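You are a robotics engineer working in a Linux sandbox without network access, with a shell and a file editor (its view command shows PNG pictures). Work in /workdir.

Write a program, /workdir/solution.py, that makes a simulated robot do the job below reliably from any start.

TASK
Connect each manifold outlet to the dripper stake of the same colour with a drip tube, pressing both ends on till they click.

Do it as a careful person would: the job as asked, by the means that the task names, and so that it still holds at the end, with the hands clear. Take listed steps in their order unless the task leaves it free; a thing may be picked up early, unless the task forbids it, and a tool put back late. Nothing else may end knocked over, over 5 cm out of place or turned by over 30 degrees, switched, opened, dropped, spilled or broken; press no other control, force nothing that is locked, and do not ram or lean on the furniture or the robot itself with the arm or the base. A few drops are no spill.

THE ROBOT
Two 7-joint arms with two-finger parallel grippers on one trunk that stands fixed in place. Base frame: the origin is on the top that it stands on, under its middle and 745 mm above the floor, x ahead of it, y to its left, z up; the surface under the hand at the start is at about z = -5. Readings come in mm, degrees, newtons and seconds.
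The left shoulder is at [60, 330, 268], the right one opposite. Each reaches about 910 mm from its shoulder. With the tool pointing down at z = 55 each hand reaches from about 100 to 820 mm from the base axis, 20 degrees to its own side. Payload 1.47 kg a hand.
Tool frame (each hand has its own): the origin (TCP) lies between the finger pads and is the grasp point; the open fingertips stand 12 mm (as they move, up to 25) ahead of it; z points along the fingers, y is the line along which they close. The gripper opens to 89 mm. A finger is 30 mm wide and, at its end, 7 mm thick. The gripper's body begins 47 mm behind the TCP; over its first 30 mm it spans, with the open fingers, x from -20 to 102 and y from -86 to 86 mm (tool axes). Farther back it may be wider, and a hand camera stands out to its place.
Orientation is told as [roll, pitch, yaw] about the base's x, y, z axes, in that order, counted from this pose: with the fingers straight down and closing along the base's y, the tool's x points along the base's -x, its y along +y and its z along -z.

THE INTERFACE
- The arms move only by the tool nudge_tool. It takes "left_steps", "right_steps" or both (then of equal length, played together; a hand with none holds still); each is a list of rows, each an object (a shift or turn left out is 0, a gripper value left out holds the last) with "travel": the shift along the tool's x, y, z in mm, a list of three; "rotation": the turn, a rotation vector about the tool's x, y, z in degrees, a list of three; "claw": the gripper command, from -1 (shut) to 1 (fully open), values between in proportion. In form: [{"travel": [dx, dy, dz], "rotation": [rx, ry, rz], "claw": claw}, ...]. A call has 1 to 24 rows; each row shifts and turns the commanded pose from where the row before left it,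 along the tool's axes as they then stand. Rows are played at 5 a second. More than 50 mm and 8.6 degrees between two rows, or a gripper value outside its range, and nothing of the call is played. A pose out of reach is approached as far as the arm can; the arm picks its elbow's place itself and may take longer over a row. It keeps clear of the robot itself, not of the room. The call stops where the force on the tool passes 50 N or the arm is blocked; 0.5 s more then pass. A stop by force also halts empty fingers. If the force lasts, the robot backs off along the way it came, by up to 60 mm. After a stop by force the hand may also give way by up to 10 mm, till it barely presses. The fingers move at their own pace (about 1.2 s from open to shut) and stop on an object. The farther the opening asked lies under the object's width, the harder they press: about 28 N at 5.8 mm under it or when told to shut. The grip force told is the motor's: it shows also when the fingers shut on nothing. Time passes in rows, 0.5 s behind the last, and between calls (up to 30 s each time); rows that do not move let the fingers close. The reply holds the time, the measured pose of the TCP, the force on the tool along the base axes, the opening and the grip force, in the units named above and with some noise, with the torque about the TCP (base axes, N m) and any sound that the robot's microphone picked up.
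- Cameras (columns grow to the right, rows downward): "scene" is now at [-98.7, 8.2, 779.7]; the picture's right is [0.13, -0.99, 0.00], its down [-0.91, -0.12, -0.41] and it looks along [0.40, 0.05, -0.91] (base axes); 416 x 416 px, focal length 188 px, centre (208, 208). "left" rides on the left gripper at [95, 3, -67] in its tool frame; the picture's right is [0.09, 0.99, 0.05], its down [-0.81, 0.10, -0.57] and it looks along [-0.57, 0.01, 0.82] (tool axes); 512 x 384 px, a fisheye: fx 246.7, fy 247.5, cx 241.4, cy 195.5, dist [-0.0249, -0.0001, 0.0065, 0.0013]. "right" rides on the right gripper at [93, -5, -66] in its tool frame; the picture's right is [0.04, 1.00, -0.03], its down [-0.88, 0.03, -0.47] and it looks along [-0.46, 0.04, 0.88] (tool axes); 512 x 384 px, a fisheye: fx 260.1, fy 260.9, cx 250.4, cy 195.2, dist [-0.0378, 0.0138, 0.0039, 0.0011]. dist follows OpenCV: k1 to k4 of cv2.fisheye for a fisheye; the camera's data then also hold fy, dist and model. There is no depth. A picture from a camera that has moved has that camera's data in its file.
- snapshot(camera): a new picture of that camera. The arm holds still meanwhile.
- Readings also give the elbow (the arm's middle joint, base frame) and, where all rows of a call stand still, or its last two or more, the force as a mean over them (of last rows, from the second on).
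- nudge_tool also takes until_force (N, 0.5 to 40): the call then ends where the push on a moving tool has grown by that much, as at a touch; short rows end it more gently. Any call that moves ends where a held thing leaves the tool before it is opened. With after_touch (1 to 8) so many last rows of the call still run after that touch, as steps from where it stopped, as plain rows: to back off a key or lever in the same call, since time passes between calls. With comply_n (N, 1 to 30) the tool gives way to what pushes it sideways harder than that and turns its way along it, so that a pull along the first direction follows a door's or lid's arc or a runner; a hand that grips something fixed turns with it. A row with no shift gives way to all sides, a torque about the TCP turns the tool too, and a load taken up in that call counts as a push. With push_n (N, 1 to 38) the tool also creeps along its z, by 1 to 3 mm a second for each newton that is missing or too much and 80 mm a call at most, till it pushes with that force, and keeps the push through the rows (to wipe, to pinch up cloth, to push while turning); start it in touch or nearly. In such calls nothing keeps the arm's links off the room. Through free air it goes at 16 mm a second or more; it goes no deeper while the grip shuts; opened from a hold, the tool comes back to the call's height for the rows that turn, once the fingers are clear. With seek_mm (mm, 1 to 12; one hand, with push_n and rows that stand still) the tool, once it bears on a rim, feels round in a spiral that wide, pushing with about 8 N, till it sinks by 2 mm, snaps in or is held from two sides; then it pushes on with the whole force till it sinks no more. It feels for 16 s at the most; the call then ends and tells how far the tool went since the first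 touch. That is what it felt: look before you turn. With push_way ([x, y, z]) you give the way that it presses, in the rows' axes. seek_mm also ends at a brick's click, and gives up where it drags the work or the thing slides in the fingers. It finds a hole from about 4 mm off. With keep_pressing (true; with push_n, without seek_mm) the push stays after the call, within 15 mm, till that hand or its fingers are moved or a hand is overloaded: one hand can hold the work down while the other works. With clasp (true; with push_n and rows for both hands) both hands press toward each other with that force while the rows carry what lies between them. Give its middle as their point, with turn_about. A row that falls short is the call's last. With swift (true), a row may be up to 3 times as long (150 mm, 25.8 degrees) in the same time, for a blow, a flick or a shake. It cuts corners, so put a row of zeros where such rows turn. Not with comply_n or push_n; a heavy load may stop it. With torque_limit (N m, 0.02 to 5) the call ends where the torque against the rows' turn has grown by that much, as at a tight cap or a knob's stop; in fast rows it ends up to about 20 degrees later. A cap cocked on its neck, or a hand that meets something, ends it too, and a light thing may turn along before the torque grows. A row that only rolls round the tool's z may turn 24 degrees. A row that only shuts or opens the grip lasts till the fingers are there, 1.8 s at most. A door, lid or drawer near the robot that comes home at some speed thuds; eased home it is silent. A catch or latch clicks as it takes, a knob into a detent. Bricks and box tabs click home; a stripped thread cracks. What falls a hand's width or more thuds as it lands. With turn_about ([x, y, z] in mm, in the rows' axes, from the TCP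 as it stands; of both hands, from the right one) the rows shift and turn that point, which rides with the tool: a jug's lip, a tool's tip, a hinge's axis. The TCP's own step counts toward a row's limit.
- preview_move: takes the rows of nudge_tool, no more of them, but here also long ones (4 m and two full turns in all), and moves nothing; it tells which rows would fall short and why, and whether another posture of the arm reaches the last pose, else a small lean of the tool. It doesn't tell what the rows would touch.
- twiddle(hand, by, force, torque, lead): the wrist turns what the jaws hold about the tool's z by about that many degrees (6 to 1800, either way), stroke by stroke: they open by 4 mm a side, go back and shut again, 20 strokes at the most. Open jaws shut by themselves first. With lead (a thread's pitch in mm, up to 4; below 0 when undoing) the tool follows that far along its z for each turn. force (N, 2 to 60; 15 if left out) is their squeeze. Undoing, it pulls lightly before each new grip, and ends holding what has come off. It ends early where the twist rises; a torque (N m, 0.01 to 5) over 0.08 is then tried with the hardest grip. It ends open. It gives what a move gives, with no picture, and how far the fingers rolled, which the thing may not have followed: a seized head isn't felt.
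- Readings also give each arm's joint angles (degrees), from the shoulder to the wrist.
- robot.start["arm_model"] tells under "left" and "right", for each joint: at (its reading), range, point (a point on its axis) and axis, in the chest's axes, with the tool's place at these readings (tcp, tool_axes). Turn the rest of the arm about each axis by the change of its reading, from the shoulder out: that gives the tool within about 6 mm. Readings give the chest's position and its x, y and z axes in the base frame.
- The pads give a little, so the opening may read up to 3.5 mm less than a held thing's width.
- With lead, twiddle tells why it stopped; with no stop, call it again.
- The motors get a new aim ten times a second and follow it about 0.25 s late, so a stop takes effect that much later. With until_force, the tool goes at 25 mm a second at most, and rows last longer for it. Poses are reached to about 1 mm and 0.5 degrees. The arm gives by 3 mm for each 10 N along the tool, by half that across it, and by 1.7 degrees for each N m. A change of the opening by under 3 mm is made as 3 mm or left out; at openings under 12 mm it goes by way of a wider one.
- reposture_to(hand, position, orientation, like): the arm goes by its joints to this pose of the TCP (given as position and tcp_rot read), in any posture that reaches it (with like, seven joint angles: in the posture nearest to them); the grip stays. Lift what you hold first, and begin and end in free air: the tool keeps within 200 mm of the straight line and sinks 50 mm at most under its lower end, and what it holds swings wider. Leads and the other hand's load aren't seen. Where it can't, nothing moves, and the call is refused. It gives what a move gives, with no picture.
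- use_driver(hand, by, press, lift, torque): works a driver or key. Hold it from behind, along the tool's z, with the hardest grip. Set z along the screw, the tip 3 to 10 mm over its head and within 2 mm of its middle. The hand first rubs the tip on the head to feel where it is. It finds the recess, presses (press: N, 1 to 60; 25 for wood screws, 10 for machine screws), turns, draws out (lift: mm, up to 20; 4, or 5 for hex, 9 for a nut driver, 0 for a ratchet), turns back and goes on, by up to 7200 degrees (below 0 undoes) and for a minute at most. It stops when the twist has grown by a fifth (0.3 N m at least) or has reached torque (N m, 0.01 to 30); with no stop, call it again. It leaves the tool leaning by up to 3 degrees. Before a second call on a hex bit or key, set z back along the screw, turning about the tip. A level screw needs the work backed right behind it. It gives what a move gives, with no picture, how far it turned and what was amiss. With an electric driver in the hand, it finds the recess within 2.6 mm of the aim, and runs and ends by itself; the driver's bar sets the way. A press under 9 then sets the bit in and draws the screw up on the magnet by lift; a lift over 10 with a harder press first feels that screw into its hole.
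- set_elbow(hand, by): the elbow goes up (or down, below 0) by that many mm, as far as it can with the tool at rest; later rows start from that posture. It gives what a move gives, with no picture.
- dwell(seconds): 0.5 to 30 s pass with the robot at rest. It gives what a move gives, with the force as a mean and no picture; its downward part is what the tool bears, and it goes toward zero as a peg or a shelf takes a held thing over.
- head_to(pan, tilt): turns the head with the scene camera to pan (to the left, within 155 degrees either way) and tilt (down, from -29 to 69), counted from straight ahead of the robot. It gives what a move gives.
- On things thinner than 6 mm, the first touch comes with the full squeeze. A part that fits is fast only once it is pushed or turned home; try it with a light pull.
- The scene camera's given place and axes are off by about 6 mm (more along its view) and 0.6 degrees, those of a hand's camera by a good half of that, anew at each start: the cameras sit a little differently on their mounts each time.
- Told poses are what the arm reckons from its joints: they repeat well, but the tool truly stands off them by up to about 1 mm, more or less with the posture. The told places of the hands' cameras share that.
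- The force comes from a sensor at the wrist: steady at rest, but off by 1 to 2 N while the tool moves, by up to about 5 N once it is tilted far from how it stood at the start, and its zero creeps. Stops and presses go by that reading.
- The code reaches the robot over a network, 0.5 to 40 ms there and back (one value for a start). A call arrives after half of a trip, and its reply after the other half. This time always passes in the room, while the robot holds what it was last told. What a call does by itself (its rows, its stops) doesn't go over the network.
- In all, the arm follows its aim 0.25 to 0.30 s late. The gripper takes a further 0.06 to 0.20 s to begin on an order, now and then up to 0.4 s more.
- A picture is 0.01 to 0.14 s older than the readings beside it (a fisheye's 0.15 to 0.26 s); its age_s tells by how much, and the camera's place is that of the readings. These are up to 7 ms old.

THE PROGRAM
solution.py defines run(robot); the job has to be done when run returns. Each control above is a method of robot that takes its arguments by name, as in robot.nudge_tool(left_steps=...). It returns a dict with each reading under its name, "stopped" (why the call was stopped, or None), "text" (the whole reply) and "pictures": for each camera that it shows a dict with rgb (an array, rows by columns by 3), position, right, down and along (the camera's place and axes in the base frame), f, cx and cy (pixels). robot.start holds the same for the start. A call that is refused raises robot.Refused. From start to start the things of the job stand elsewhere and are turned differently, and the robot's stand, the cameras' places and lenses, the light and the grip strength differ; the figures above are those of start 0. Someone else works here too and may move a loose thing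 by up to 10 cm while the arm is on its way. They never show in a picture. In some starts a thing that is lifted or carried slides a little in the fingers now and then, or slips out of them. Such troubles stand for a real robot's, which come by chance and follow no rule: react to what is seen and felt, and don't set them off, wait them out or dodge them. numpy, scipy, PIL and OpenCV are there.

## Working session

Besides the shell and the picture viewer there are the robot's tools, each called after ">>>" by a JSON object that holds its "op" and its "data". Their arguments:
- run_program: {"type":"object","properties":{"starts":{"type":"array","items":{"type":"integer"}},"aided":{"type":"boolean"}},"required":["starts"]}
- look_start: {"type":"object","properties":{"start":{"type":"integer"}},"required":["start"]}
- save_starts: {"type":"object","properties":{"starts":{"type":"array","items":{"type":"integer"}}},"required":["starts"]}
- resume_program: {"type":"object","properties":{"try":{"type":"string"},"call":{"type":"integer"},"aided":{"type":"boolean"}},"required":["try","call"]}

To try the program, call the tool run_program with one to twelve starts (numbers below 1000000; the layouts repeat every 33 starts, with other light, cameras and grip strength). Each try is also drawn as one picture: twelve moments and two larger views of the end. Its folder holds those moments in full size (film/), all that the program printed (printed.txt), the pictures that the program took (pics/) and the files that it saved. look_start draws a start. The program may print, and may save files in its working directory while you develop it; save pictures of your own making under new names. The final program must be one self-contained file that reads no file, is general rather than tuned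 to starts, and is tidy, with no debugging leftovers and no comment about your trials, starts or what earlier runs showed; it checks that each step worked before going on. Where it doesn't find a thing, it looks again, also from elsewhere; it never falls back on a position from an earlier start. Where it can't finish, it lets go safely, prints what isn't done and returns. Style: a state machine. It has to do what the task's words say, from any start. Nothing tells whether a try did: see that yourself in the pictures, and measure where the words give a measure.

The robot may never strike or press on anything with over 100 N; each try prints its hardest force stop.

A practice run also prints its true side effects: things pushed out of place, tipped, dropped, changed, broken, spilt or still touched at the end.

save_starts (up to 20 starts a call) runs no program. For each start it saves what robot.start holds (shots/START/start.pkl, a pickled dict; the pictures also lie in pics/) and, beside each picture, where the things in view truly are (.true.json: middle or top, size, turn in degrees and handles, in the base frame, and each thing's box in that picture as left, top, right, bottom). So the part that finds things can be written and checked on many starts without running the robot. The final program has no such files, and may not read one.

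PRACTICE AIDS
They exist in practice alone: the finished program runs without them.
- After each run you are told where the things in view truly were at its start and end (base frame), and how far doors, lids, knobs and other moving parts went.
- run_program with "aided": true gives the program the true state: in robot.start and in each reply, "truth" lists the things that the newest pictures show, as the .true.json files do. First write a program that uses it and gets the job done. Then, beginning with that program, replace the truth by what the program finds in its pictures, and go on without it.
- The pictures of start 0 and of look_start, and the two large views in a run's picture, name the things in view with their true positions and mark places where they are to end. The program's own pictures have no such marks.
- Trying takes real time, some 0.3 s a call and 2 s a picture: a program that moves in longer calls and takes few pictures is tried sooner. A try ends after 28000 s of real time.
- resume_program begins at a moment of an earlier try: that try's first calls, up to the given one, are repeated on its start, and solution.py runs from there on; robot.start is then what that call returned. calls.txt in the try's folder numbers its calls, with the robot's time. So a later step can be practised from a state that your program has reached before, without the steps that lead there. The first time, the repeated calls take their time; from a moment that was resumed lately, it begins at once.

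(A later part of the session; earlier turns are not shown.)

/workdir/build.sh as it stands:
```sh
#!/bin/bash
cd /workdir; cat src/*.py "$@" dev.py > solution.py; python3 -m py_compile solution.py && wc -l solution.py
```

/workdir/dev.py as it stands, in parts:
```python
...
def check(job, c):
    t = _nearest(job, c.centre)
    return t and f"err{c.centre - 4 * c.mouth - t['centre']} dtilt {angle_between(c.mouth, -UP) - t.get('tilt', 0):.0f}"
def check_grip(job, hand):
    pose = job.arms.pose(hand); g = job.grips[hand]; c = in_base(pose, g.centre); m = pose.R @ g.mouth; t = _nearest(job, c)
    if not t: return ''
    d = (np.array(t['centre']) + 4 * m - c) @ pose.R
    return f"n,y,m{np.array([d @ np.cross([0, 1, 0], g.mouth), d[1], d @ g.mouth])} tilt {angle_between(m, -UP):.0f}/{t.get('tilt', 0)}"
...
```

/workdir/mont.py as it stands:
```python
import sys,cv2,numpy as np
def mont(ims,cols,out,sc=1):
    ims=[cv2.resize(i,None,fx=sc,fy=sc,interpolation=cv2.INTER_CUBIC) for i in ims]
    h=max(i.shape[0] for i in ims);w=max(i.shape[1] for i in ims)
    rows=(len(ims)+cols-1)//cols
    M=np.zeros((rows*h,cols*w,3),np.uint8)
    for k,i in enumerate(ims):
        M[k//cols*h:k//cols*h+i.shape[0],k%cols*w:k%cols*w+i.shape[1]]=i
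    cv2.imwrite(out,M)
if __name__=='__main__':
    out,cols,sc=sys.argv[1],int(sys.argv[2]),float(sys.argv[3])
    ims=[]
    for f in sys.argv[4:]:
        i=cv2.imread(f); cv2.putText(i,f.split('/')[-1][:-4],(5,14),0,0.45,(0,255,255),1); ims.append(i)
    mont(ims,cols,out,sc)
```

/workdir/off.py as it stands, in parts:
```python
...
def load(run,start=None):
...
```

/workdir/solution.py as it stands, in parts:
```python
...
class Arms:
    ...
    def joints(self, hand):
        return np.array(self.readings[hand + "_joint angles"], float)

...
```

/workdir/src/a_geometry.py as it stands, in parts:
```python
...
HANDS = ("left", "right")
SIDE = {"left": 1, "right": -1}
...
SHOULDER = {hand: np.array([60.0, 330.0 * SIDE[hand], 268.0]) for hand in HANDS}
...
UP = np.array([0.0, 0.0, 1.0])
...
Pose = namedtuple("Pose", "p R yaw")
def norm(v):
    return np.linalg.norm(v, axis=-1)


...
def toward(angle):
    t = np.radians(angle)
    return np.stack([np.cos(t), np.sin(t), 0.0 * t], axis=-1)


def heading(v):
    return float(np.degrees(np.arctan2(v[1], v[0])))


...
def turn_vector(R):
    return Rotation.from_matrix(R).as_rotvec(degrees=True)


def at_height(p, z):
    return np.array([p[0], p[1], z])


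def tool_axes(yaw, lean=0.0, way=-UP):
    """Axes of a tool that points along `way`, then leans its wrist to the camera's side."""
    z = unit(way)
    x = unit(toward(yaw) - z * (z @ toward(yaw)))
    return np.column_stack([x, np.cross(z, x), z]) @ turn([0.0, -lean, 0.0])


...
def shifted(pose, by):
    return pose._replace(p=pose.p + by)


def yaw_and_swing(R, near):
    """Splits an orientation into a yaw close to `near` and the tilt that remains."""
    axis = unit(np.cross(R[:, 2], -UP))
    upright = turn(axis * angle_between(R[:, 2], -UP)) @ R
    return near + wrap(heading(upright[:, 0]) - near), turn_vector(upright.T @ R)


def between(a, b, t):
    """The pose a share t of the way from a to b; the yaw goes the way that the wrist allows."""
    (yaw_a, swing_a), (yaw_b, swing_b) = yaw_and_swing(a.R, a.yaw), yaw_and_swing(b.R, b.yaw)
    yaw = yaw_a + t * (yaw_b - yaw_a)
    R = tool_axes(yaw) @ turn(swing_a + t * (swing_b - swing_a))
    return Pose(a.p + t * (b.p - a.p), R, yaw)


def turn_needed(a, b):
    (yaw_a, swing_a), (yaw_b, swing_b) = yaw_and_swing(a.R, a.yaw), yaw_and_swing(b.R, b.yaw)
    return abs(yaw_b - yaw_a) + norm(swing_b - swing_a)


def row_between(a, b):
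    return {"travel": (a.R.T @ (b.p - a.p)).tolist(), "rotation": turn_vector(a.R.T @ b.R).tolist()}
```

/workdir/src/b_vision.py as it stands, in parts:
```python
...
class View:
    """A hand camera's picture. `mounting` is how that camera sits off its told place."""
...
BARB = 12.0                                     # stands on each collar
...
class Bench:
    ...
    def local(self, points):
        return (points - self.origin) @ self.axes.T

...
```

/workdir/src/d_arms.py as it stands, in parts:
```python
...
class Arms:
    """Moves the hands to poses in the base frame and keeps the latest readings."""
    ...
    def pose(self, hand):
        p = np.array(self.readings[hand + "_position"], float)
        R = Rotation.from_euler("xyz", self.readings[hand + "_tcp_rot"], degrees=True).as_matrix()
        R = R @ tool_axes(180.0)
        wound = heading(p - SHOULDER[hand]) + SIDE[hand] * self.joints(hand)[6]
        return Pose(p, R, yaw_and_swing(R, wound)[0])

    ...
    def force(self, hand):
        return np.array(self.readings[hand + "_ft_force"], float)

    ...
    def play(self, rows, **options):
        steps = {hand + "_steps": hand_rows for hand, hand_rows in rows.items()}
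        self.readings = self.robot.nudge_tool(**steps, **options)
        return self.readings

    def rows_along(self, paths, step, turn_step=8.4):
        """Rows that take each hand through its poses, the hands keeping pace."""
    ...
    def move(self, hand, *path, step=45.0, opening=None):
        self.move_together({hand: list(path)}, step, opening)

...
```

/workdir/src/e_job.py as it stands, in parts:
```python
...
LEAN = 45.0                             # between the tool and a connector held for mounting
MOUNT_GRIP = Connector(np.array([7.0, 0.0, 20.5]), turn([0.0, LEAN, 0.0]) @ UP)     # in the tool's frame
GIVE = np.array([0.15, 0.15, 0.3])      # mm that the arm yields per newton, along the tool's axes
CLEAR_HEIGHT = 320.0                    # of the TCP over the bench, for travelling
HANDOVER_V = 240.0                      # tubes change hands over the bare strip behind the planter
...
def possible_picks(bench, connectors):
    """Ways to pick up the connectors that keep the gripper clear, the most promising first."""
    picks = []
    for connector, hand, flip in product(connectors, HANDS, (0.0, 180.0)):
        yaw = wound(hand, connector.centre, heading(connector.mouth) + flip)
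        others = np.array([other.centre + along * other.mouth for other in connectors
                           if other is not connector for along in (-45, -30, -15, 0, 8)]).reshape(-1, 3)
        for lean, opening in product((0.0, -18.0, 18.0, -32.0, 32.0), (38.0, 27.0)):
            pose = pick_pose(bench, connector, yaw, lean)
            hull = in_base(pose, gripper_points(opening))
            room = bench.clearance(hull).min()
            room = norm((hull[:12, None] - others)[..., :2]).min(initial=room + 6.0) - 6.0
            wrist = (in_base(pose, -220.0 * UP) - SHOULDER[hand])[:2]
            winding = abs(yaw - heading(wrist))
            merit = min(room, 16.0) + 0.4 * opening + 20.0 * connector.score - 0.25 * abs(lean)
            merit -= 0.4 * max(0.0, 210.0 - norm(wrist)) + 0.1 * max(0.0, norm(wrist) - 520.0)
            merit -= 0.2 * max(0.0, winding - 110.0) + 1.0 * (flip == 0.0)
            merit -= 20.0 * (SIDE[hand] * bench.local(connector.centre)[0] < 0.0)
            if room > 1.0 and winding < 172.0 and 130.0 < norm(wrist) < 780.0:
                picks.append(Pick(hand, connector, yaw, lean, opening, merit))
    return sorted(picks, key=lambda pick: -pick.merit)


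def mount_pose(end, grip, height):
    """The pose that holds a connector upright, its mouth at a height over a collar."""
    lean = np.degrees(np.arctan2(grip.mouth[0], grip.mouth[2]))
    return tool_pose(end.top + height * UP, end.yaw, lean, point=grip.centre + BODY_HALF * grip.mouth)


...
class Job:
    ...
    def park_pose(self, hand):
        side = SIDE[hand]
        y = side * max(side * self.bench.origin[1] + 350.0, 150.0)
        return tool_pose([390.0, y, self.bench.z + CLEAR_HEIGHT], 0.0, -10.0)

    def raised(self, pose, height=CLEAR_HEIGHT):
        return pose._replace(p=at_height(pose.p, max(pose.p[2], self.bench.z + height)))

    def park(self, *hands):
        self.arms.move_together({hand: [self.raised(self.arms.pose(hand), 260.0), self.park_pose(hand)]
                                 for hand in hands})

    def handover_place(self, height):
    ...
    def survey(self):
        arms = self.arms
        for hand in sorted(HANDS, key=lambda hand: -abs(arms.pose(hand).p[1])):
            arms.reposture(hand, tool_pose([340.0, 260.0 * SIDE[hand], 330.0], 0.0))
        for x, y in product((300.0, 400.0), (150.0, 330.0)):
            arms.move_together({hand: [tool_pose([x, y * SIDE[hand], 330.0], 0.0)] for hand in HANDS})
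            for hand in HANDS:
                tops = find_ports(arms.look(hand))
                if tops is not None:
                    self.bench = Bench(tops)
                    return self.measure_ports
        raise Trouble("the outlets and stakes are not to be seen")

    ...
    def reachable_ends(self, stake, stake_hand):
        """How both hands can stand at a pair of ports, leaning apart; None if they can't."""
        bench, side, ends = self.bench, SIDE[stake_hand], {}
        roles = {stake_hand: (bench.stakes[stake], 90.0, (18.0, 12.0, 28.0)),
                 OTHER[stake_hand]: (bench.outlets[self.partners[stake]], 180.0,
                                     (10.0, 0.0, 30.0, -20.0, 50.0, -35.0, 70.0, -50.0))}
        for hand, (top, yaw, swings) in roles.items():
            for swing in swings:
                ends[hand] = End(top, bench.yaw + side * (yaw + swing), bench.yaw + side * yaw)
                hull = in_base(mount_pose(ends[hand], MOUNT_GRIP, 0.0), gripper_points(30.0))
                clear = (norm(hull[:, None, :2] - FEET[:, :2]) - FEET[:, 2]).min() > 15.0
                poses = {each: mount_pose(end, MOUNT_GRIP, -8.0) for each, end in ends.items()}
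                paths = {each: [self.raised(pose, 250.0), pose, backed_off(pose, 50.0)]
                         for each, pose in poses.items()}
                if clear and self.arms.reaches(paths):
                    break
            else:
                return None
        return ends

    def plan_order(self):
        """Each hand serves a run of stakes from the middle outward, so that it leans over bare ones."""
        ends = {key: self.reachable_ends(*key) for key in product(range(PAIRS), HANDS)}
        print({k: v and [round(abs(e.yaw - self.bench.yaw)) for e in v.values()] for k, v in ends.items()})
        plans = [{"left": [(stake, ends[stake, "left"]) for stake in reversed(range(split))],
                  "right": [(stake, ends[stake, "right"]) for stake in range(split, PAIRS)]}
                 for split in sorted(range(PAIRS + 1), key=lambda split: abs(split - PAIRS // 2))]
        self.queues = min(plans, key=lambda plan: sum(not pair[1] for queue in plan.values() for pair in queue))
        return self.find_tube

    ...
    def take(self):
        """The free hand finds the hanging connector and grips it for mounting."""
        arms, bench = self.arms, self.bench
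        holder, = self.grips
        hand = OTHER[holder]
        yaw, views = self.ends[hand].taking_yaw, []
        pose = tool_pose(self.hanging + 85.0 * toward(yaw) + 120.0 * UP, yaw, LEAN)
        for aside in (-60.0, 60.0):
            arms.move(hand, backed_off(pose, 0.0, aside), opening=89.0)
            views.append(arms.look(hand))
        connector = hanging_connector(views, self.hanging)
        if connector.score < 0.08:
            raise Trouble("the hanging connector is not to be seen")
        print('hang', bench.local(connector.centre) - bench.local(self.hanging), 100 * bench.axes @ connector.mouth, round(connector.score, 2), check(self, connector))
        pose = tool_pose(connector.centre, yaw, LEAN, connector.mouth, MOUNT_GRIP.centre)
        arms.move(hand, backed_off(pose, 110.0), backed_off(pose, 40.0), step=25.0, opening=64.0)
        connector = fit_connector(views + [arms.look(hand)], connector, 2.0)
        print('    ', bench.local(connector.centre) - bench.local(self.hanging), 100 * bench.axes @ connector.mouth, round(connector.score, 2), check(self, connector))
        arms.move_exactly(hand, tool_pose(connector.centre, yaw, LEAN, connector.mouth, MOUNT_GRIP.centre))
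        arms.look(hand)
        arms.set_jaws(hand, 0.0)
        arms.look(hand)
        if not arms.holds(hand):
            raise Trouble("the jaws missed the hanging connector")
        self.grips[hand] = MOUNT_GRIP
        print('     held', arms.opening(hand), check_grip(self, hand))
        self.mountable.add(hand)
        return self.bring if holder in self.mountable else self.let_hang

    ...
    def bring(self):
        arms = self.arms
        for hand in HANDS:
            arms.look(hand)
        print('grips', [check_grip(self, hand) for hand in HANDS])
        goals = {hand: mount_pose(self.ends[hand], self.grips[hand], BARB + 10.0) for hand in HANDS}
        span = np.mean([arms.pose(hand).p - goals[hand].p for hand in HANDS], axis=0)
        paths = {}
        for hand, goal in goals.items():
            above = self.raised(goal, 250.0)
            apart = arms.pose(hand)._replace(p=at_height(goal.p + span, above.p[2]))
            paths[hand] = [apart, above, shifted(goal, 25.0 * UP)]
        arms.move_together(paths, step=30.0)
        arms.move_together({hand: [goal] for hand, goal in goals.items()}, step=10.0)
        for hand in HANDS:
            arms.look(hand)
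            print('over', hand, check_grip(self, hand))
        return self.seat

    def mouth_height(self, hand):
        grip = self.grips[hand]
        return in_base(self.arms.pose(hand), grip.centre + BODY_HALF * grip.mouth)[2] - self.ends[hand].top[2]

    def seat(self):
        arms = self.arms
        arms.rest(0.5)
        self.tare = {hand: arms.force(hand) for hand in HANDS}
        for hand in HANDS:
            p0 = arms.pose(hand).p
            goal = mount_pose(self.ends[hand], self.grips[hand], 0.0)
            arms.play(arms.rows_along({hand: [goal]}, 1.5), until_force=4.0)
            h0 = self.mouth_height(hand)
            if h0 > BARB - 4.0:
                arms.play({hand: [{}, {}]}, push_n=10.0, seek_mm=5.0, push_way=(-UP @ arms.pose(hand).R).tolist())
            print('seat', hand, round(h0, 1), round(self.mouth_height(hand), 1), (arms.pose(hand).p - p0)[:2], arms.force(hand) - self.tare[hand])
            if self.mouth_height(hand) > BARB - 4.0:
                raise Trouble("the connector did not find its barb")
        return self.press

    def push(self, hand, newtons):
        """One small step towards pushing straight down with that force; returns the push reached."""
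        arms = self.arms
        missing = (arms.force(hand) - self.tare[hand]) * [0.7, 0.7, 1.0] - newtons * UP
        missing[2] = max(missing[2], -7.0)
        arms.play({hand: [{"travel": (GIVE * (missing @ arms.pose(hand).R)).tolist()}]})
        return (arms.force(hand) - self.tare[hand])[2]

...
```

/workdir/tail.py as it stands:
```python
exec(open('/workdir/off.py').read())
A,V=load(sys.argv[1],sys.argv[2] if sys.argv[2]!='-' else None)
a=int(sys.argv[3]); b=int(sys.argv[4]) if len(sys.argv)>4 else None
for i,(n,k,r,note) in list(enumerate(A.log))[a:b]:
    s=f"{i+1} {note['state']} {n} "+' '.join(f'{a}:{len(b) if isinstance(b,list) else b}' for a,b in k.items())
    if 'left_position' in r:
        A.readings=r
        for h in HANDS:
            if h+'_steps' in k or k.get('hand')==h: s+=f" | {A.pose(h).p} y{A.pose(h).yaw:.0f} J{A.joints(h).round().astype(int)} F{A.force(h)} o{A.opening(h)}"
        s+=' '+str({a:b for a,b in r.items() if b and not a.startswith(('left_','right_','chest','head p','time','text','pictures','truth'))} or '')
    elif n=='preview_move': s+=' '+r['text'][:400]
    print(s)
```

>>> {"op": "run_program", "data": {"starts": [0], "aided": true}}

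```text
start 0: the program ran to its end; ended at 11 s after 418 calls; force stops 0; side effects: none; picture: runs/020_start0/film.png
truly, at the start (base frame, mm): drip tube middle [296.0, 395.0, -1.0]; tube connector middle [236.0, 340.0, 3.0], turned 162.0 degrees; tube connector middle [275.0, 305.0, 3.0], turned 150.0 degrees; drip tube middle [353.0, 426.0, 2.0]; tube connector middle [287.0, 363.0, 4.0], turned -43.0 degrees; tube connector middle [357.0, 331.0, 3.0], turned -13.0 degrees; drip tube middle [423.0, 426.0, -1.0]; tube connector middle [439.0, 339.0, 3.0], turned 129.0 degrees; tube connector middle [479.0, 358.0, 3.0], turned 65.0 degrees; drip tube middle [171.0, -215.0, -1.0]; tube connector middle [97.0, -169.0, 3.0], turned -144.0 degrees; tube connector middle [160.0, -122.0, 3.0], turned 0.0 degrees; drip tube middle [255.0, -307.0, -1.0]; tube connector middle [288.0, -222.0, 3.0], turned 140.0 degrees; tube connector middle [336.0, -266.0, 3.0], turned -42.0 degrees
truly, at the end (base frame, mm): drip tube middle [296.0, 395.0, -1.0]; tube connector middle [236.0, 340.0, 3.0], turned 162.0 degrees; tube connector middle [275.0, 305.0, 3.0], turned 150.0 degrees; drip tube middle [353.0, 426.0, 2.0]; tube connector middle [287.0, 363.0, 4.0], turned -43.0 degrees; tube connector middle [357.0, 331.0, 3.0], turned -13.0 degrees; drip tube middle [423.0, 426.0, -1.0]; tube connector middle [439.0, 339.0, 3.0], turned 129.0 degrees; tube connector middle [479.0, 358.0, 3.0], turned 65.0 degrees; drip tube middle [171.0, -215.0, -1.0]; tube connector middle [97.0, -169.0, 3.0], turned -144.0 degrees; tube connector middle [160.0, -122.0, 3.0], turned 0.0 degrees; drip tube middle [255.0, -307.0, -1.0]; tube connector middle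 [288.0, -222.0, 3.0], turned 140.0 degrees; tube connector middle [336.0, -266.0, 3.0], turned -42.0 degrees; lobelia plant middle [620.0, -496.0, 115.0], turned -3.0 degrees
170 AAAAAAA AAAAAAA AAAAAA. AAAA... A..BB.. ...B... ..B..42 .B..42B ...BB4B .BBBB4B BBBB44B 
195 AAAAAAA AAAAAAA AAAAAA. AAA.... AA..... ...B... .....4. ....42B ...2BBB .BBB2BB BBBB4BB 
220 AAAAAAA AAAAAAA AAAAAA. AAA.... AA..... ....... ....... ....42B ...22BB ..2BBBB BBBB4BB 
260 AAAAAA. AAAAA.. AAAA... AAA.... AA..... ....... ....... ....4BB ...4BBB ..22BB. .2B2BB. 
270 ... ... ... ... ... ... ..B .2B .2B .BB ..2 ... 
340 ... ... ... ... ... ... ... ... ... ... ... ... 
420 ??? ??? ... ... ... ... ... ... ... ... ... ... 
calls 418 real 191 cpu 4
```

```bash
cd /workdir && head -c 2500 runs/012_start0/printed.txt | cut -c1-170; python3 - <<'E'
exec(open('/workdir/off.py').read())
A,V=load(19); tot=np.zeros(3)
for i,(n,k,r,note) in enumerate(A.log):
    if 133<i<166 and 'right_steps' in k:
        A.readings=r; R=A.pose('right').R
        tot=tot+np.sum([x.get('travel',[0,0,0]) for x in k['right_steps']],0) if i>140 else tot
        if i<140: p0=A.pose('right').p
        print(i+1,np.round(k['right_steps'][0].get('travel',0),2).tolist(),'cmd',tot,'meas',(A.pose('right').p-p0)@R,'F',A.force('right')@R,np.array(r['right_torque'])@R*100,r['time'])
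E
```

```text
0 t 110.5 p [345.0, 135.3, 122.5] r [-0.2, -37.5, -76.0] F [-2.0, 2.7, 21.9] T [-0.07, -0.04, 0.0] op 16.4 gf 27.8 {}
1 t 111.2 p [345.0, 135.3, 122.4] r [-0.2, -37.6, -76.1] F [-3.4, 4.0, 24.9] T [-0.16, -0.01, -0.06] op 16.4 gf 27.9 {}
2 t 111.9 p [344.9, 135.3, 122.3] r [0.0, -37.7, -76.2] F [-4.0, 5.0, 29.6] T [-0.09, -0.01, -0.05] op 16.4 gf 27.4 {}
3 t 112.7 p [344.9, 135.3, 122.3] r [0.0, -37.8, -76.3] F [-4.7, 3.1, 31.4] T [-0.17, -0.02, -0.02] op 16.4 gf 27.5 {}
4 t 113.4 p [344.9, 135.3, 122.2] r [0.0, -37.9, -76.4] F [-6.2, 3.6, 34.3] T [-0.21, 0.01, -0.04] op 16.4 gf 28.6 {}
5 t 114.1 p [345.1, 135.3, 122.2] r [0.1, -38.2, -76.4] F [-5.9, 4.9, 38.2] T [-0.29, 0.04, -0.11] op 16.4 gf 28.0 {}
  stopped: stopped in row 1 (left hand): the force on the tool passed its limit at 75 N (the readings are from after the stop); the commanded pose is now the measured one
6 t 115.1 p [345.1, 135.4, 119.4] r [0.0, -37.8, -76.4] F [-0.4, 0.0, 1.6] T [0.23, 0.01, 0.02] op 16.4 gf 28.0 {}
7 t 115.8 p [345.1, 135.4, 119.4] r [0.0, -37.9, -76.4] F [-4.2, 3.7, 7.9] T [0.17, 0.06, -0.01] op 16.4 gf 27.9 {}
8 t 116.5 p [345.1, 135.5, 119.4] r [0.0, -38.0, -76.4] F [-4.8, 1.8, 10.1] T [0.15, 0.12, 0.01] op 16.4 gf 28.0 {}
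9 t 117.3 p [345.1, 135.5, 119.4] r [0.0, -38.0, -76.4] F [-6.1, 5.3, 15.5] T [0.19, 0.18, -0.02] op 16.4 gf 27.3 {}
Traceback (most recent call last):
  File "solution.py", line 117, in run
    print(air(b.truth))
              ^^^^^^^
AttributeError: 'Bot' object has no attribute 'truth'
137 [1.03, -0.03, 1.02] cmd [0. 0. 0.] meas [0. 0. 0.] F [-1.  -0.3  0.3] [-6.9 10.3 -0.2] 158.2
138 0 cmd [0. 0. 0.] meas [0. 0. 0.] F [-1.6 -0.4  0.4] [-5.5 -3.9  0. ] 171.6
147 [0.74, -0.0, 1.5] cmd [ 0.7 -0.   1.5] meas [-0.1 -0.1 -0. ] F [-1.6  0.6 -2.5] [-7.3  0.   0.8] 178.2
148 [0.83, 0.03, 1.3] cmd [1.6 0.  2.8] meas [-0.1  0.  -0.1] F [-3.3  1.  -9.1] [-11.2   9.7   1.1] 178.9
149 [1.09, 0.06, 0.69] cmd [2.7 0.1 3.5] meas [-0.1  0.  -0.1] F [ -4.2   1.5 -11.2] [-11.6  11.    1.6] 179.6
150 [1.16, 0.1, 0.54] cmd [3.8 0.2 4. ] meas [0. 0. 0.] F [ -5.3   1.9 -13.5] [-12.   14.5   2.3] 180.3
151 [1.23, 0.14, 0.37] cmd [5.1 0.3 4.4] meas [ 0.1 -0.  -0.1] F [ -6.7   2.6 -14. ] [-15.6  11.8   4.8] 181.1
152 [1.2, 0.2, 0.45] cmd [6.3 0.5 4.9] meas [ 0.2  0.1 -0. ] F [ -8.8   2.1 -16.7] [-9.5 10.   3.8] 181.8
153 [1.25, 0.15, 0.32] cmd [7.5 0.7 5.2] meas [0.4 0.  0.2] F [ -9.6   2.2 -17.9] [-12.3  10.7   4. ] 182.5
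154 [1.28, 0.15, 0.25] cmd [8.8 0.8 5.4] meas [0.6 0.1 0.1] F [-11.3   1.5 -17.4] [-10.    3.3   2.6] 183.3
155 [1.18, 0.08, 0.47] cmd [10.   0.9  5.9] meas [ 0.7 -0.   0.1] F [-12.2   1.9 -18.8] [-6.5  2.5  3.1] 184.0
156 [1.22, 0.12, 0.37] cmd [11.2  1.   6.3] meas [ 1.  -0.   0.4] F [-13.    2.2 -20.8] [-10.6   3.6   3.3] 184.7
157 [1.29, 0.14, 0.22] cmd [12.5  1.2  6.5] meas [1.1 0.  0.3] F [-15.    1.5 -20.4] [-10.2  -3.    2.7] 185.5
158 [1.19, 0.08, 0.43] cmd [13.7  1.2  6.9] meas [1.5 0.  0.8] F [-15.7   1.7 -21.4] [-8.9 -3.4  2.7] 186.2
159 [1.21, 0.1, 0.39] cmd [14.9  1.3  7.3] meas [1.7 0.  0.8] F [-16.8   2.4 -20.6] [-10.9  -5.8   3.5] 186.9
160 [1.13, 0.16, 0.59] cmd [16.   1.5  7.9] meas [4.1 0.4 3.3] F [-15.6   0.2 -13.6] [ -5.8 -12.8  -1.3] 187.7
161 [-2.84, 0.05, -4.76] cmd [13.2  1.6  3.1] meas [4.1 0.4 3.3] F [-10.8  -1.4   1. ] [  1.5 -25.5  -5.8] 188.4
162 [-1.88, -0.13, -0.94] cmd [11.3  1.4  2.2] meas [4.1 0.3 3.4] F [-8.5 -2.9  3.8] [  1.7 -25.1  -4.5] 189.1
163 [-1.51, -0.28, -0.16] cmd [9.8 1.1 2. ] meas [4.  0.3 3.3] F [-6.2 -2.2  6.6] [  2.2 -25.5  -5.2] 189.9
164 [-1.14, -0.21, 0.64] cmd [8.6 0.9 2.7] meas [3.9 0.3 3.4] F [-5.8 -2.5  4.4] [  1.6 -22.3  -5.9] 190.6
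165 [-1.14, -0.25, 0.12] cmd [7.5 0.7 2.8] meas [3.8 0.2 3.5] F [-4.1 -1.9  3.2] [ -0.8 -15.2  -5.8] 191.3
166 [-0.94, -0.18, -0.12] cmd [6.6 0.5 2.7] meas [3.8 0.2 3.5] F [-4.2 -2.1  3.3] [ -3.8 -12.9  -3.8] 192.1
```

```bash
cd /workdir && python3 tail.py 19 - 132 138 | sed -e 's/"[a-z]* joints allow[^]]*\]//g' -e 's/{[, ]*}//' | cut -c1-420; sed -n '130,139p' runs/019*/calls.txt; python3 - <<'E'
exec(open('/workdir/off.py').read())
A,V=load(19); n=A.log[135][3]; print(n['ends'])
E
cat > e9.py <<'E'
def run(robot):
    A=Arms(robot)
    home={'left':np.array([218.1,106.9,95.6]),'right':np.array([341.2,39.8,137.2])}
    for h in HANDS:
        P=A.pose(h); c=toward(P.yaw); y=np.cross(UP,c); way=(-UP@P.R).tolist()
        for mm in (3.,6.):
            for a,b in [(0,0),(2,0),(-2,0),(0,2),(3.5,0),(-3.5,0)][(mm>3):]:
                top=P._replace(p=home[h]+a*c+b*y+4*UP)
                A.move(h,top); A.move(h,top)
                A.play(A.rows_along({h:[shifted(top,-14*UP)]},1.5),until_force=4.); d0=A.pose(h).p-home[h]; t=A.readings['time']; s=''
                if d0[2]>-4: s=A.play({h:[{},{}]},push_n=10.,seek_mm=mm,push_way=way)['stopped'] or 'None'
                d=A.pose(h).p-home[h]
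                print(h[0],mm,(a,b),round(d0[2],1),np.array([d@c,d@y,d[2]]),round(A.readings['time']-t),s[29:55])
                A.move(h,shifted(A.pose(h),(4-d[2])*UP),step=4.)
E
./build.sh e9.py
```

```text
133 bring snapshot camera:right
134 seat dwell seconds:0.5 
135 seat nudge_tool left_steps:15 until_force:4.0 | [219.2 106.3  95.8] y-192 J[  -4  -88   73  168 -101  -46   -8] F[-0.7  2.4  0. ] o16.8 {'stopped': "stopped in row 8 (left hand): the force on the tool changed by as much as was asked; the commanded pose now lies on the row's line, as far along as the tool got", , 'stopped in row 8 (left hand)': "the force on the tool changed by as much as was asked; the commanded 
136 seat nudge_tool left_steps:2 push_n:10.0 seek_mm:5.0 push_way:3 | [218.2 106.8  89.9] y-192 J[   1  -77   75  168 -108  -33    1] F[-0.9  0.1  0.2] o16.8 {'stopped': 'stopped in row 2 (left hand): it sank and bears again, or is held from two sides; the commanded pose is now the measured one', , 'the left tool went since the first touch': [-0.7, 0.7, -4.2], 'stopped in row 2 (left hand)': 'it sank and bears again,
137 seat nudge_tool right_steps:15 until_force:4.0 | [340.7  41.8 137.6] y-110 J[ 30  -3  26 144 118  12  52] F[0.6 0.8 0.5] o16.8 {'stopped': "stopped in row 11 (right hand): the force on the tool changed by as much as was asked; the commanded pose now lies on the row's line, as far along as the tool got", , 'stopped in row 11 (right hand)': "the force on the tool changed by as much as was asked; the commanded pose 
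138 seat nudge_tool right_steps:2 push_n:10.0 seek_mm:5.0 push_way:3 | [341.3  39.7 131.4] y-111 J[ 28  -3  25 146 126  18  44] F[0.9 1.1 0.9] o16.8 {'stopped': 'stopped in row 2 (right hand): it sank and bears again, or is held from two sides; the commanded pose is now the measured one', , 'the right tool went since the first touch': [0.3, -2.2, -4.6], 'stopped in row 2 (right hand)': 'it sank and bears again, or is
130 140.2 s dwell
131 140.2 s snapshot
132 141.2 s dwell
133 141.2 s snapshot
134 142.2 s dwell
135 144.3 s nudge_tool
136 155.5 s nudge_tool
137 158.2 s nudge_tool
138 171.6 s nudge_tool
139 172.3 s nudge_tool
{'right': (array([344.2,  49.5,  92. ]), -110.37435975817142, -92.37435975817142), 'left': (array([228.4, 104.5,  49.2]), -192.3743597581714, -182.3743597581714)}
1060 solution.py
```

>>> {"op": "resume_program", "data": {"try": "019_start0", "call": 134, "aided": true}}

```text
start 0: the program ran to its end; ended at 406 s after 110 calls; force stops 0; side effects: drip tube a is still touched; drip tube b is still touched; picture: runs/021_start0/film.png
truly, at the start (base frame, mm): drip tube middle [296.0, 395.0, -1.0]; tube connector middle [236.0, 340.0, 3.0], turned 162.0 degrees; tube connector middle [275.0, 305.0, 3.0], turned 150.0 degrees; drip tube middle [353.0, 426.0, 2.0]; tube connector middle [287.0, 363.0, 4.0], turned -43.0 degrees; tube connector middle [357.0, 331.0, 3.0], turned -13.0 degrees; drip tube middle [423.0, 426.0, -1.0]; tube connector middle [439.0, 339.0, 3.0], turned 129.0 degrees; tube connector middle [479.0, 358.0, 3.0], turned 65.0 degrees; drip tube middle [171.0, -215.0, -1.0]; tube connector middle [97.0, -169.0, 3.0], turned -144.0 degrees; tube connector middle [160.0, -122.0, 3.0], turned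 0.0 degrees; drip tube middle [255.0, -307.0, -1.0]; tube connector middle [288.0, -222.0, 3.0], turned 140.0 degrees; tube connector middle [336.0, -266.0, 3.0], turned -42.0 degrees
truly, at the end (base frame, mm): drip tube middle [297.0, 395.0, -1.0]; tube connector middle [236.0, 340.0, 3.0], turned -17.0 degrees; tube connector middle [275.0, 305.0, 3.0], turned 13.0 degrees; drip tube middle [276.0, 78.0, 185.0]; tube connector middle [344.0, 50.0, 128.0], turned 47.0 degrees; tube connector middle [230.0, 104.0, 85.0], turned 68.0 degrees; drip tube middle [423.0, 426.0, -1.0]; tube connector middle [439.0, 339.0, 3.0], turned 40.0 degrees; tube connector middle [479.0, 358.0, 3.0], turned 34.0 degrees; drip tube middle [171.0, -215.0, -1.0]; tube connector middle [97.0, -169.0, 3.0], turned -144.0 degrees; tube connector middle [160.0, -122.0, 3.0], turned 0.0 degrees; drip tube middle [255.0, -307.0, -1.0]; tube connector middle [288.0, -222.0, 3.0], turned 140.0 degrees; tube connector middle [336.0, -266.0, 3.0], turned -42.0 degrees
l 3.0 (0, 0) -0.9 [-0.9 -0.3 -5. ] 6  it sank and bears again, 
l 3.0 (2, 0) 1.2 [-0.5 -0.  -5. ] 5  it sank and bears again, 
l 3.0 (-2, 0) 0.9 [-1.2  0.  -5.1] 6  it sank and bears again, 
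l 3.0 (0, 2) 0.5 [-0.7 -0.1 -5.3] 6  it sank and bears again, 
l 3.0 (3.5, 0) 1.6 [-0.5  0.6 -5.5] 9  it sank and bears again, 
l 3.0 (-3.5, 0) -1.0 [-2.3 -0.2 -5.7] 6  it sank and bears again, 
l 6.0 (2, 0) 1.2 [-1.5  0.6 -6. ] 6  it sank and bears again, 
l 6.0 (-2, 0) -2.2 [-2.7  0.  -6. ] 6  it sank and bears again, 
l 6.0 (0, 2) 0.9 [-2.2 -0.1 -5.9] 6  it sank and bears again, 
l 6.0 (3.5, 0) 1.2 [  9.6  -0.8 -11. ] 8  it sank and bears again, 
l 6.0 (-3.5, 0) -2.7 [-3.   0.3 -6.3] 6  it sank and bears again, 
r 3.0 (0, 0) 0.4 [-2.  -0.9 -5.1] 11 : it sank and bears again,
r 3.0 (2, 0) 1.4 [-1.8 -1.  -4.8] 8 : it sank and bears again,
r 3.0 (-2, 0) 0.3 [-2.2 -0.7 -4.9] 8 : it sank and bears again,
r 3.0 (0, 2) 1.3 [-2.2 -0.9 -4.9] 8 : it sank and bears again,
r 3.0 (3.5, 0) 1.2 [-2.7 -0.4 -5.2] 10 : it sank and bears again,
r 3.0 (-3.5, 0) -0.8 [-2.6 -1.1 -5.9] 9 : it sank and bears again,
r 6.0 (2, 0) 0.7 [-3.4 -0.8 -5.8] 12 : it sank and bears again,
r 6.0 (-2, 0) -0.8 [-3.2 -1.3 -6.7] 10 : it sank and bears again,
r 6.0 (0, 2) 0.3 [-3.6 -0.6 -6. ] 9 : it sank and bears again,
r 6.0 (3.5, 0) 0.3 [  9.4   0.2 -11.6] 6 : it sank and bears again,
r 6.0 (-3.5, 0) -2.6 [-3.1 -1.5 -7.1] 10 : it sank and bears again,
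calls 110 real 611 cpu 1
```

```bash
cd /workdir && cat > src/d_arms.py <<'E'
# ---------------------------------------------------------------- the arms

GIVE = np.array([0.6, 0.6, 0.3])        # mm that an arm yields per newton, along the tool's axes


class Trouble(Exception):
    """A step did not work."""


def claw(opening):
    return opening / 44.5 - 1.0


class Arms:
    """Moves the hands to poses in the base frame and keeps the latest readings."""

    def __init__(self, robot):
        self.robot = robot
        self.readings = robot.start
        self.mounting = {hand: np.zeros(6) for hand in HANDS}
        self.winding = {hand: 0.0 for hand in HANDS}

    def pose(self, hand):
        p = np.array(self.readings[hand + "_position"], float)
        R = Rotation.from_euler("xyz", self.readings[hand + "_tcp_rot"], degrees=True).as_matrix()
        R = R @ tool_axes(180.0)
        return Pose(p, R, yaw_and_swing(R, self.winding[hand])[0])

    def force(self, hand):
        return np.array(self.readings[hand + "_ft_force"], float)

    def opening(self, hand):
        return self.readings[hand + "_opening"]

    def holds(self, hand):
        return 13.0 < self.opening(hand) < 20.0 and self.readings[hand + "_gripper_force"] > 10.0

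    def play(self, rows, **options):
        half_way = {hand: self.pose(hand).yaw - sum(row.get("rotation", UP * 0)[2] for row in hand_rows) / 2
                    for hand, hand_rows in rows.items()}
        self.readings = self.robot.nudge_tool(**{hand + "_steps": rows[hand] for hand in rows}, **options)
        self.winding.update(half_way)
        return self.readings

    def rows_along(self, paths, step, turn_step=8.4):
        """Rows that take each hand through its poses, the hands keeping pace."""
        legs = {hand: list(zip([self.pose(hand)] + path, path)) for hand, path in paths.items()}
        rows = {hand: [] for hand in paths}
        for together in zip(*legs.values()):
            count = 1 + int(max(max(norm(b.p - a.p) / step, turn_needed(a, b) / turn_step)
                                for a, b in together))
            for hand, (a, b) in zip(legs, together):
                poses = [between(a, b, i / count) for i in range(count + 1)]
                rows[hand] += [row_between(*pair) for pair in zip(poses, poses[1:])]
        return rows

    def reaches(self, paths):
        rows = self.rows_along(paths, 150.0, 35.0)
        reply = self.robot.preview_move(**{hand + "_steps": rows[hand][:24] for hand in paths})
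        return "every row is in reach" in reply["text"]

    def move_together(self, paths, step=45.0, opening=None):
        rows = self.rows_along(paths, step)
        if opening is not None:
            for hand_rows in rows.values():
                hand_rows[0]["claw"] = claw(opening)
        for i in range(0, max(map(len, rows.values())), 24):
            reply = self.play({hand: hand_rows[i:i + 24] for hand, hand_rows in rows.items()})
            if reply["stopped"]:
                raise Trouble(reply["stopped"])
            if "out of reach" in reply["text"]:
                break
        for hand, path in paths.items():
            now = self.pose(hand)
            if norm(now.p - path[-1].p) > 8.0 or norm(turn_vector(now.R.T @ path[-1].R)) > 5.0:
                raise Trouble(f"the {hand} hand fell short of {np.round(path[-1].p)}")

    def move(self, hand, *path, step=45.0, opening=None):
        self.move_together({hand: list(path)}, step, opening)

    def move_exactly(self, hand, goal):
        for _ in range(3):
            self.move(hand, goal, step=12.0)
            if norm(self.pose(hand).p - goal.p) < 0.7:
                break

    def touch_down(self, hand, depth):
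        """Lowers the hand by `depth` at most, till it touches."""
        self.play(self.rows_along({hand: [shifted(self.pose(hand), -depth * UP)]}, 2.0), until_force=4.0)

    def set_jaws(self, hand, opening):
        self.play({hand: [{"claw": claw(opening)}]})

    def rest(self, seconds):
        self.readings = self.robot.dwell(seconds=seconds)

    def reposture(self, hand, goal):
        """Goes by the joints to a pose, with the elbow up and the wrist unwound."""
        swing = -SIDE[hand] * heading(goal.p - SHOULDER[hand])
        like = [swing, -20.0, 0.0, 120.0, 0.0, 80.0, SIDE[hand] * goal.yaw + swing]
        angles = Rotation.from_matrix(goal.R @ tool_axes(180.0).T).as_euler("xyz", degrees=True)
        self.readings = self.robot.reposture_to(hand=hand, position=goal.p.tolist(),
                                                orientation=angles.tolist(), like=like)
        self.winding[hand] = goal.yaw
        if self.readings["stopped"]:
            raise Trouble(self.readings["stopped"])

    def look(self, hand):
        self.rest(0.5)                  # a picture is older than the pose that comes with it
        picture = self.robot.snapshot(camera=hand)["pictures"][hand]
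        return View(picture, self.mounting[hand], self.pose(hand), self.opening(hand))


E
python3 - <<'E'
s=open('/workdir/src/e_job.py').read()
s=s.replace("GIVE = np.array([0.15, 0.15, 0.3])      # mm that the arm yields per newton, along the tool's axes\n","")
s=s.replace('[7.0, 0.0, 20.5]','[8.2, 0.0, 19.5]').replace('-220.0 * UP','-250.0 * UP')
s=s.replace('''        self.arms.move_together({hand: [self.raised(self.arms.pose(hand), 260.0), self.park_pose(hand)]
                                 for hand in hands})
''','''        arms = self.arms
        arms.move_together({hand: [self.raised(arms.pose(hand), 290.0)] for hand in hands})
        for hand in hands:
            try:
                arms.reposture(hand, self.park_pose(hand))
            except arms.robot.Refused as refusal:
                print(refusal)
                arms.move(hand, self.park_pose(hand))
                arms.reposture(hand, self.park_pose(hand))
''')
s=s.replace("(10.0, 0.0, 30.0, -20.0, 50.0, -35.0, 70.0, -50.0)","(-10.0, 10.0, -30.0, 30.0, -50.0, 50.0, -65.0)")
i=s.index("    def seat(self):"); j=s.index("    def push(")
s=s[:i]+'''    def seat(self):
        arms = self.arms
        self.tare = {hand: arms.force(hand) for hand in HANDS}
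        for hand in HANDS:
            above = mount_pose(self.ends[hand], self.grips[hand], BARB + 6.0)
            for back, aside in ((-0.7, 0.0), (-4.0, 0.0), (2.5, 0.0), (-1.0, 3.0), (-1.0, -3.0)):
                start = shifted(above, back * toward(above.yaw) + aside * above.R[:, 1])
                arms.move_exactly(hand, start)
                arms.touch_down(hand, BARB + 6.0)
                h0, t0 = self.mouth_height(hand), arms.readings['time']
                if h0 > BARB - 4.5:
                    arms.play({hand: [{}, {}]}, push_n=10.0, seek_mm=3.0, push_way=(-UP @ start.R).tolist())
                now = arms.pose(hand)
                print('seat', hand, round(h0, 1), round(self.mouth_height(hand), 1), np.array([toward(now.yaw), now.R[:, 1]]) @ (now.p - above.p), round(arms.readings['time'] - t0))
                if self.mouth_height(hand) < BARB - 3.0 and norm((now.p - start.p)[:2]) < 5.5:
                    break
                arms.move(hand, now._replace(p=at_height(now.p, above.p[2])), step=4.0)
            else:
                raise Trouble("the connector did not find its barb")
        return self.press

'''+s[j:]
s=s.replace("above = self.raised(goal, 250.0)","above = self.raised(goal, 265.0)")
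s=s.replace("        print('grips', [check_grip(self, hand) for hand in HANDS])\n","")
s=s.replace("        print('    ', bench.local(connector.centre) - bench.local(self.hanging), 100 * bench.axes @ connector.mouth, round(connector.score, 2), check(self, connector))\n","")
s=s.replace("        print({k: v and [round(abs(e.yaw - self.bench.yaw)) for e in v.values()] for k, v in ends.items()})","        print([v and [round(abs(e.yaw - self.bench.yaw)) for e in v.values()] for k, v in ends.items()])")
open('/workdir/src/e_job.py','w').write(s)
s=open('/workdir/tail.py').read().replace("A.joints(h)","np.array(r[h+'_joint angles'])").replace("""('left_','right_',""","""('left_','right_','left joints','right joints','stopped in',""")
open('/workdir/tail.py','w').write(s)
E
./build.sh
```

```text
1067 solution.py
```

>>> {"op": "run_program", "data": {"starts": [0], "aided": true}}

```text
start 0: the program crashed; ended at 296 s after 237 calls; force stops 0; side effects: none; picture: runs/022_start0/film.png
truly, at the start (base frame, mm): drip tube middle [296.0, 395.0, -1.0]; tube connector middle [236.0, 340.0, 3.0], turned 162.0 degrees; tube connector middle [275.0, 305.0, 3.0], turned 150.0 degrees; drip tube middle [353.0, 426.0, 2.0]; tube connector middle [287.0, 363.0, 4.0], turned -43.0 degrees; tube connector middle [357.0, 331.0, 3.0], turned -13.0 degrees; drip tube middle [423.0, 426.0, -1.0]; tube connector middle [439.0, 339.0, 3.0], turned 129.0 degrees; tube connector middle [479.0, 358.0, 3.0], turned 65.0 degrees; drip tube middle [171.0, -215.0, -1.0]; tube connector middle [97.0, -169.0, 3.0], turned -144.0 degrees; tube connector middle [160.0, -122.0, 3.0], turned 0.0 degrees; drip tube middle [255.0, -307.0, -1.0]; tube connector middle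 [288.0, -222.0, 3.0], turned 140.0 degrees; tube connector middle [336.0, -266.0, 3.0], turned -42.0 degrees
truly, at the end (base frame, mm): drip tube middle [297.0, 395.0, -1.0]; tube connector middle [236.0, 340.0, 3.0], turned -17.0 degrees; tube connector middle [275.0, 305.0, 3.0], turned 73.0 degrees; drip tube middle [273.0, 72.0, 170.0]; tube connector middle [344.0, 49.0, 112.0], turned 61.0 degrees; tube connector middle [228.0, 104.0, 71.0], turned 96.0 degrees; drip tube middle [423.0, 426.0, -1.0]; tube connector middle [439.0, 339.0, 3.0], turned 40.0 degrees; tube connector middle [479.0, 358.0, 3.0], turned 34.0 degrees; drip tube middle [171.0, -215.0, -1.0]; tube connector middle [97.0, -169.0, 3.0], turned -144.0 degrees; tube connector middle [160.0, -122.0, 3.0], turned 0.0 degrees; drip tube middle [277.0, 144.0, 170.0]; tube connector middle [347.0, 124.0, 111.0], turned 110.0 degrees; tube connector middle [230.0, 154.0, 70.0], turned 79.0 degrees; white daisy plant middle [667.0, 559.0, 154.0], turned -3.0 degrees
5.8 [-0.9  0.6] 6
seat right 11.3 6.6 [ 1.4 -0.2] 18
press left 8/6.0 14/5.8 18/5.2 24/4.2 16/0.3 -3/0.3
press right 13/6.6 18/6.5 21/5.8 25/5.1 29/4.9 27/1.1 -4/1.4
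it found no way there; nothing moved
calls 235 real 474 cpu 9
Traceback (most recent call last):
  File "solution.py", line 749, in park
    arms.reposture(hand, self.park_pose(hand))
    ~~~~~~~~~~~~~~^^^^^^^^^^^^^^^^^^^^^^^^^^^^
  File "solution.py", line 631, in reposture
    self.readings = self.robot.reposture_to(hand=hand, position=goal.p.tolist(),
                    ~~~~~~~~~~~~~~~~~~~~~~~^^^^^^^^^^^^^^^^^^^^^^^^^^^^^^^^^^^^^
  File "solution.py", line 1041, in call
    r = f(**k)
Refused: it found no way there; nothing moved

During handling of the above exception, another exception occurred:

Traceback (most recent call last):
  File "solution.py", line 1065, in run
    try: _run(rec)
         ~~~~^^^^^
  File "solution.py", line 1029, in run
    Job(robot).run()
    ~~~~~~~~~~~~~~^^
  File "solution.py", line 732, in run
    state = state()
  File "solution.py", line 1023, in release
    self.park(*HANDS)
    ~~~~~~~~~^^^^^^^^
  File "solution.py", line 753, in park
    arms.reposture(hand, self.park_pose(hand))
    ~~~~~~~~~~~~~~^^^^^^^^^^^^^^^^^^^^^^^^^^^^
  File "solution.py", line 631, in reposture
    self.readings = self.robot.reposture_to(hand=hand, position=goal.p.tolist(),
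                    ~~~~~~~~~~~~~~~~~~~~~~~^^^^^^^^^^^^^^^^^^^^^^^^^^^^^^^^^^^^^
  File "solution.py", line 1041, in call
    r = f(**k)
Refused: it found no way there; nothing moved
```

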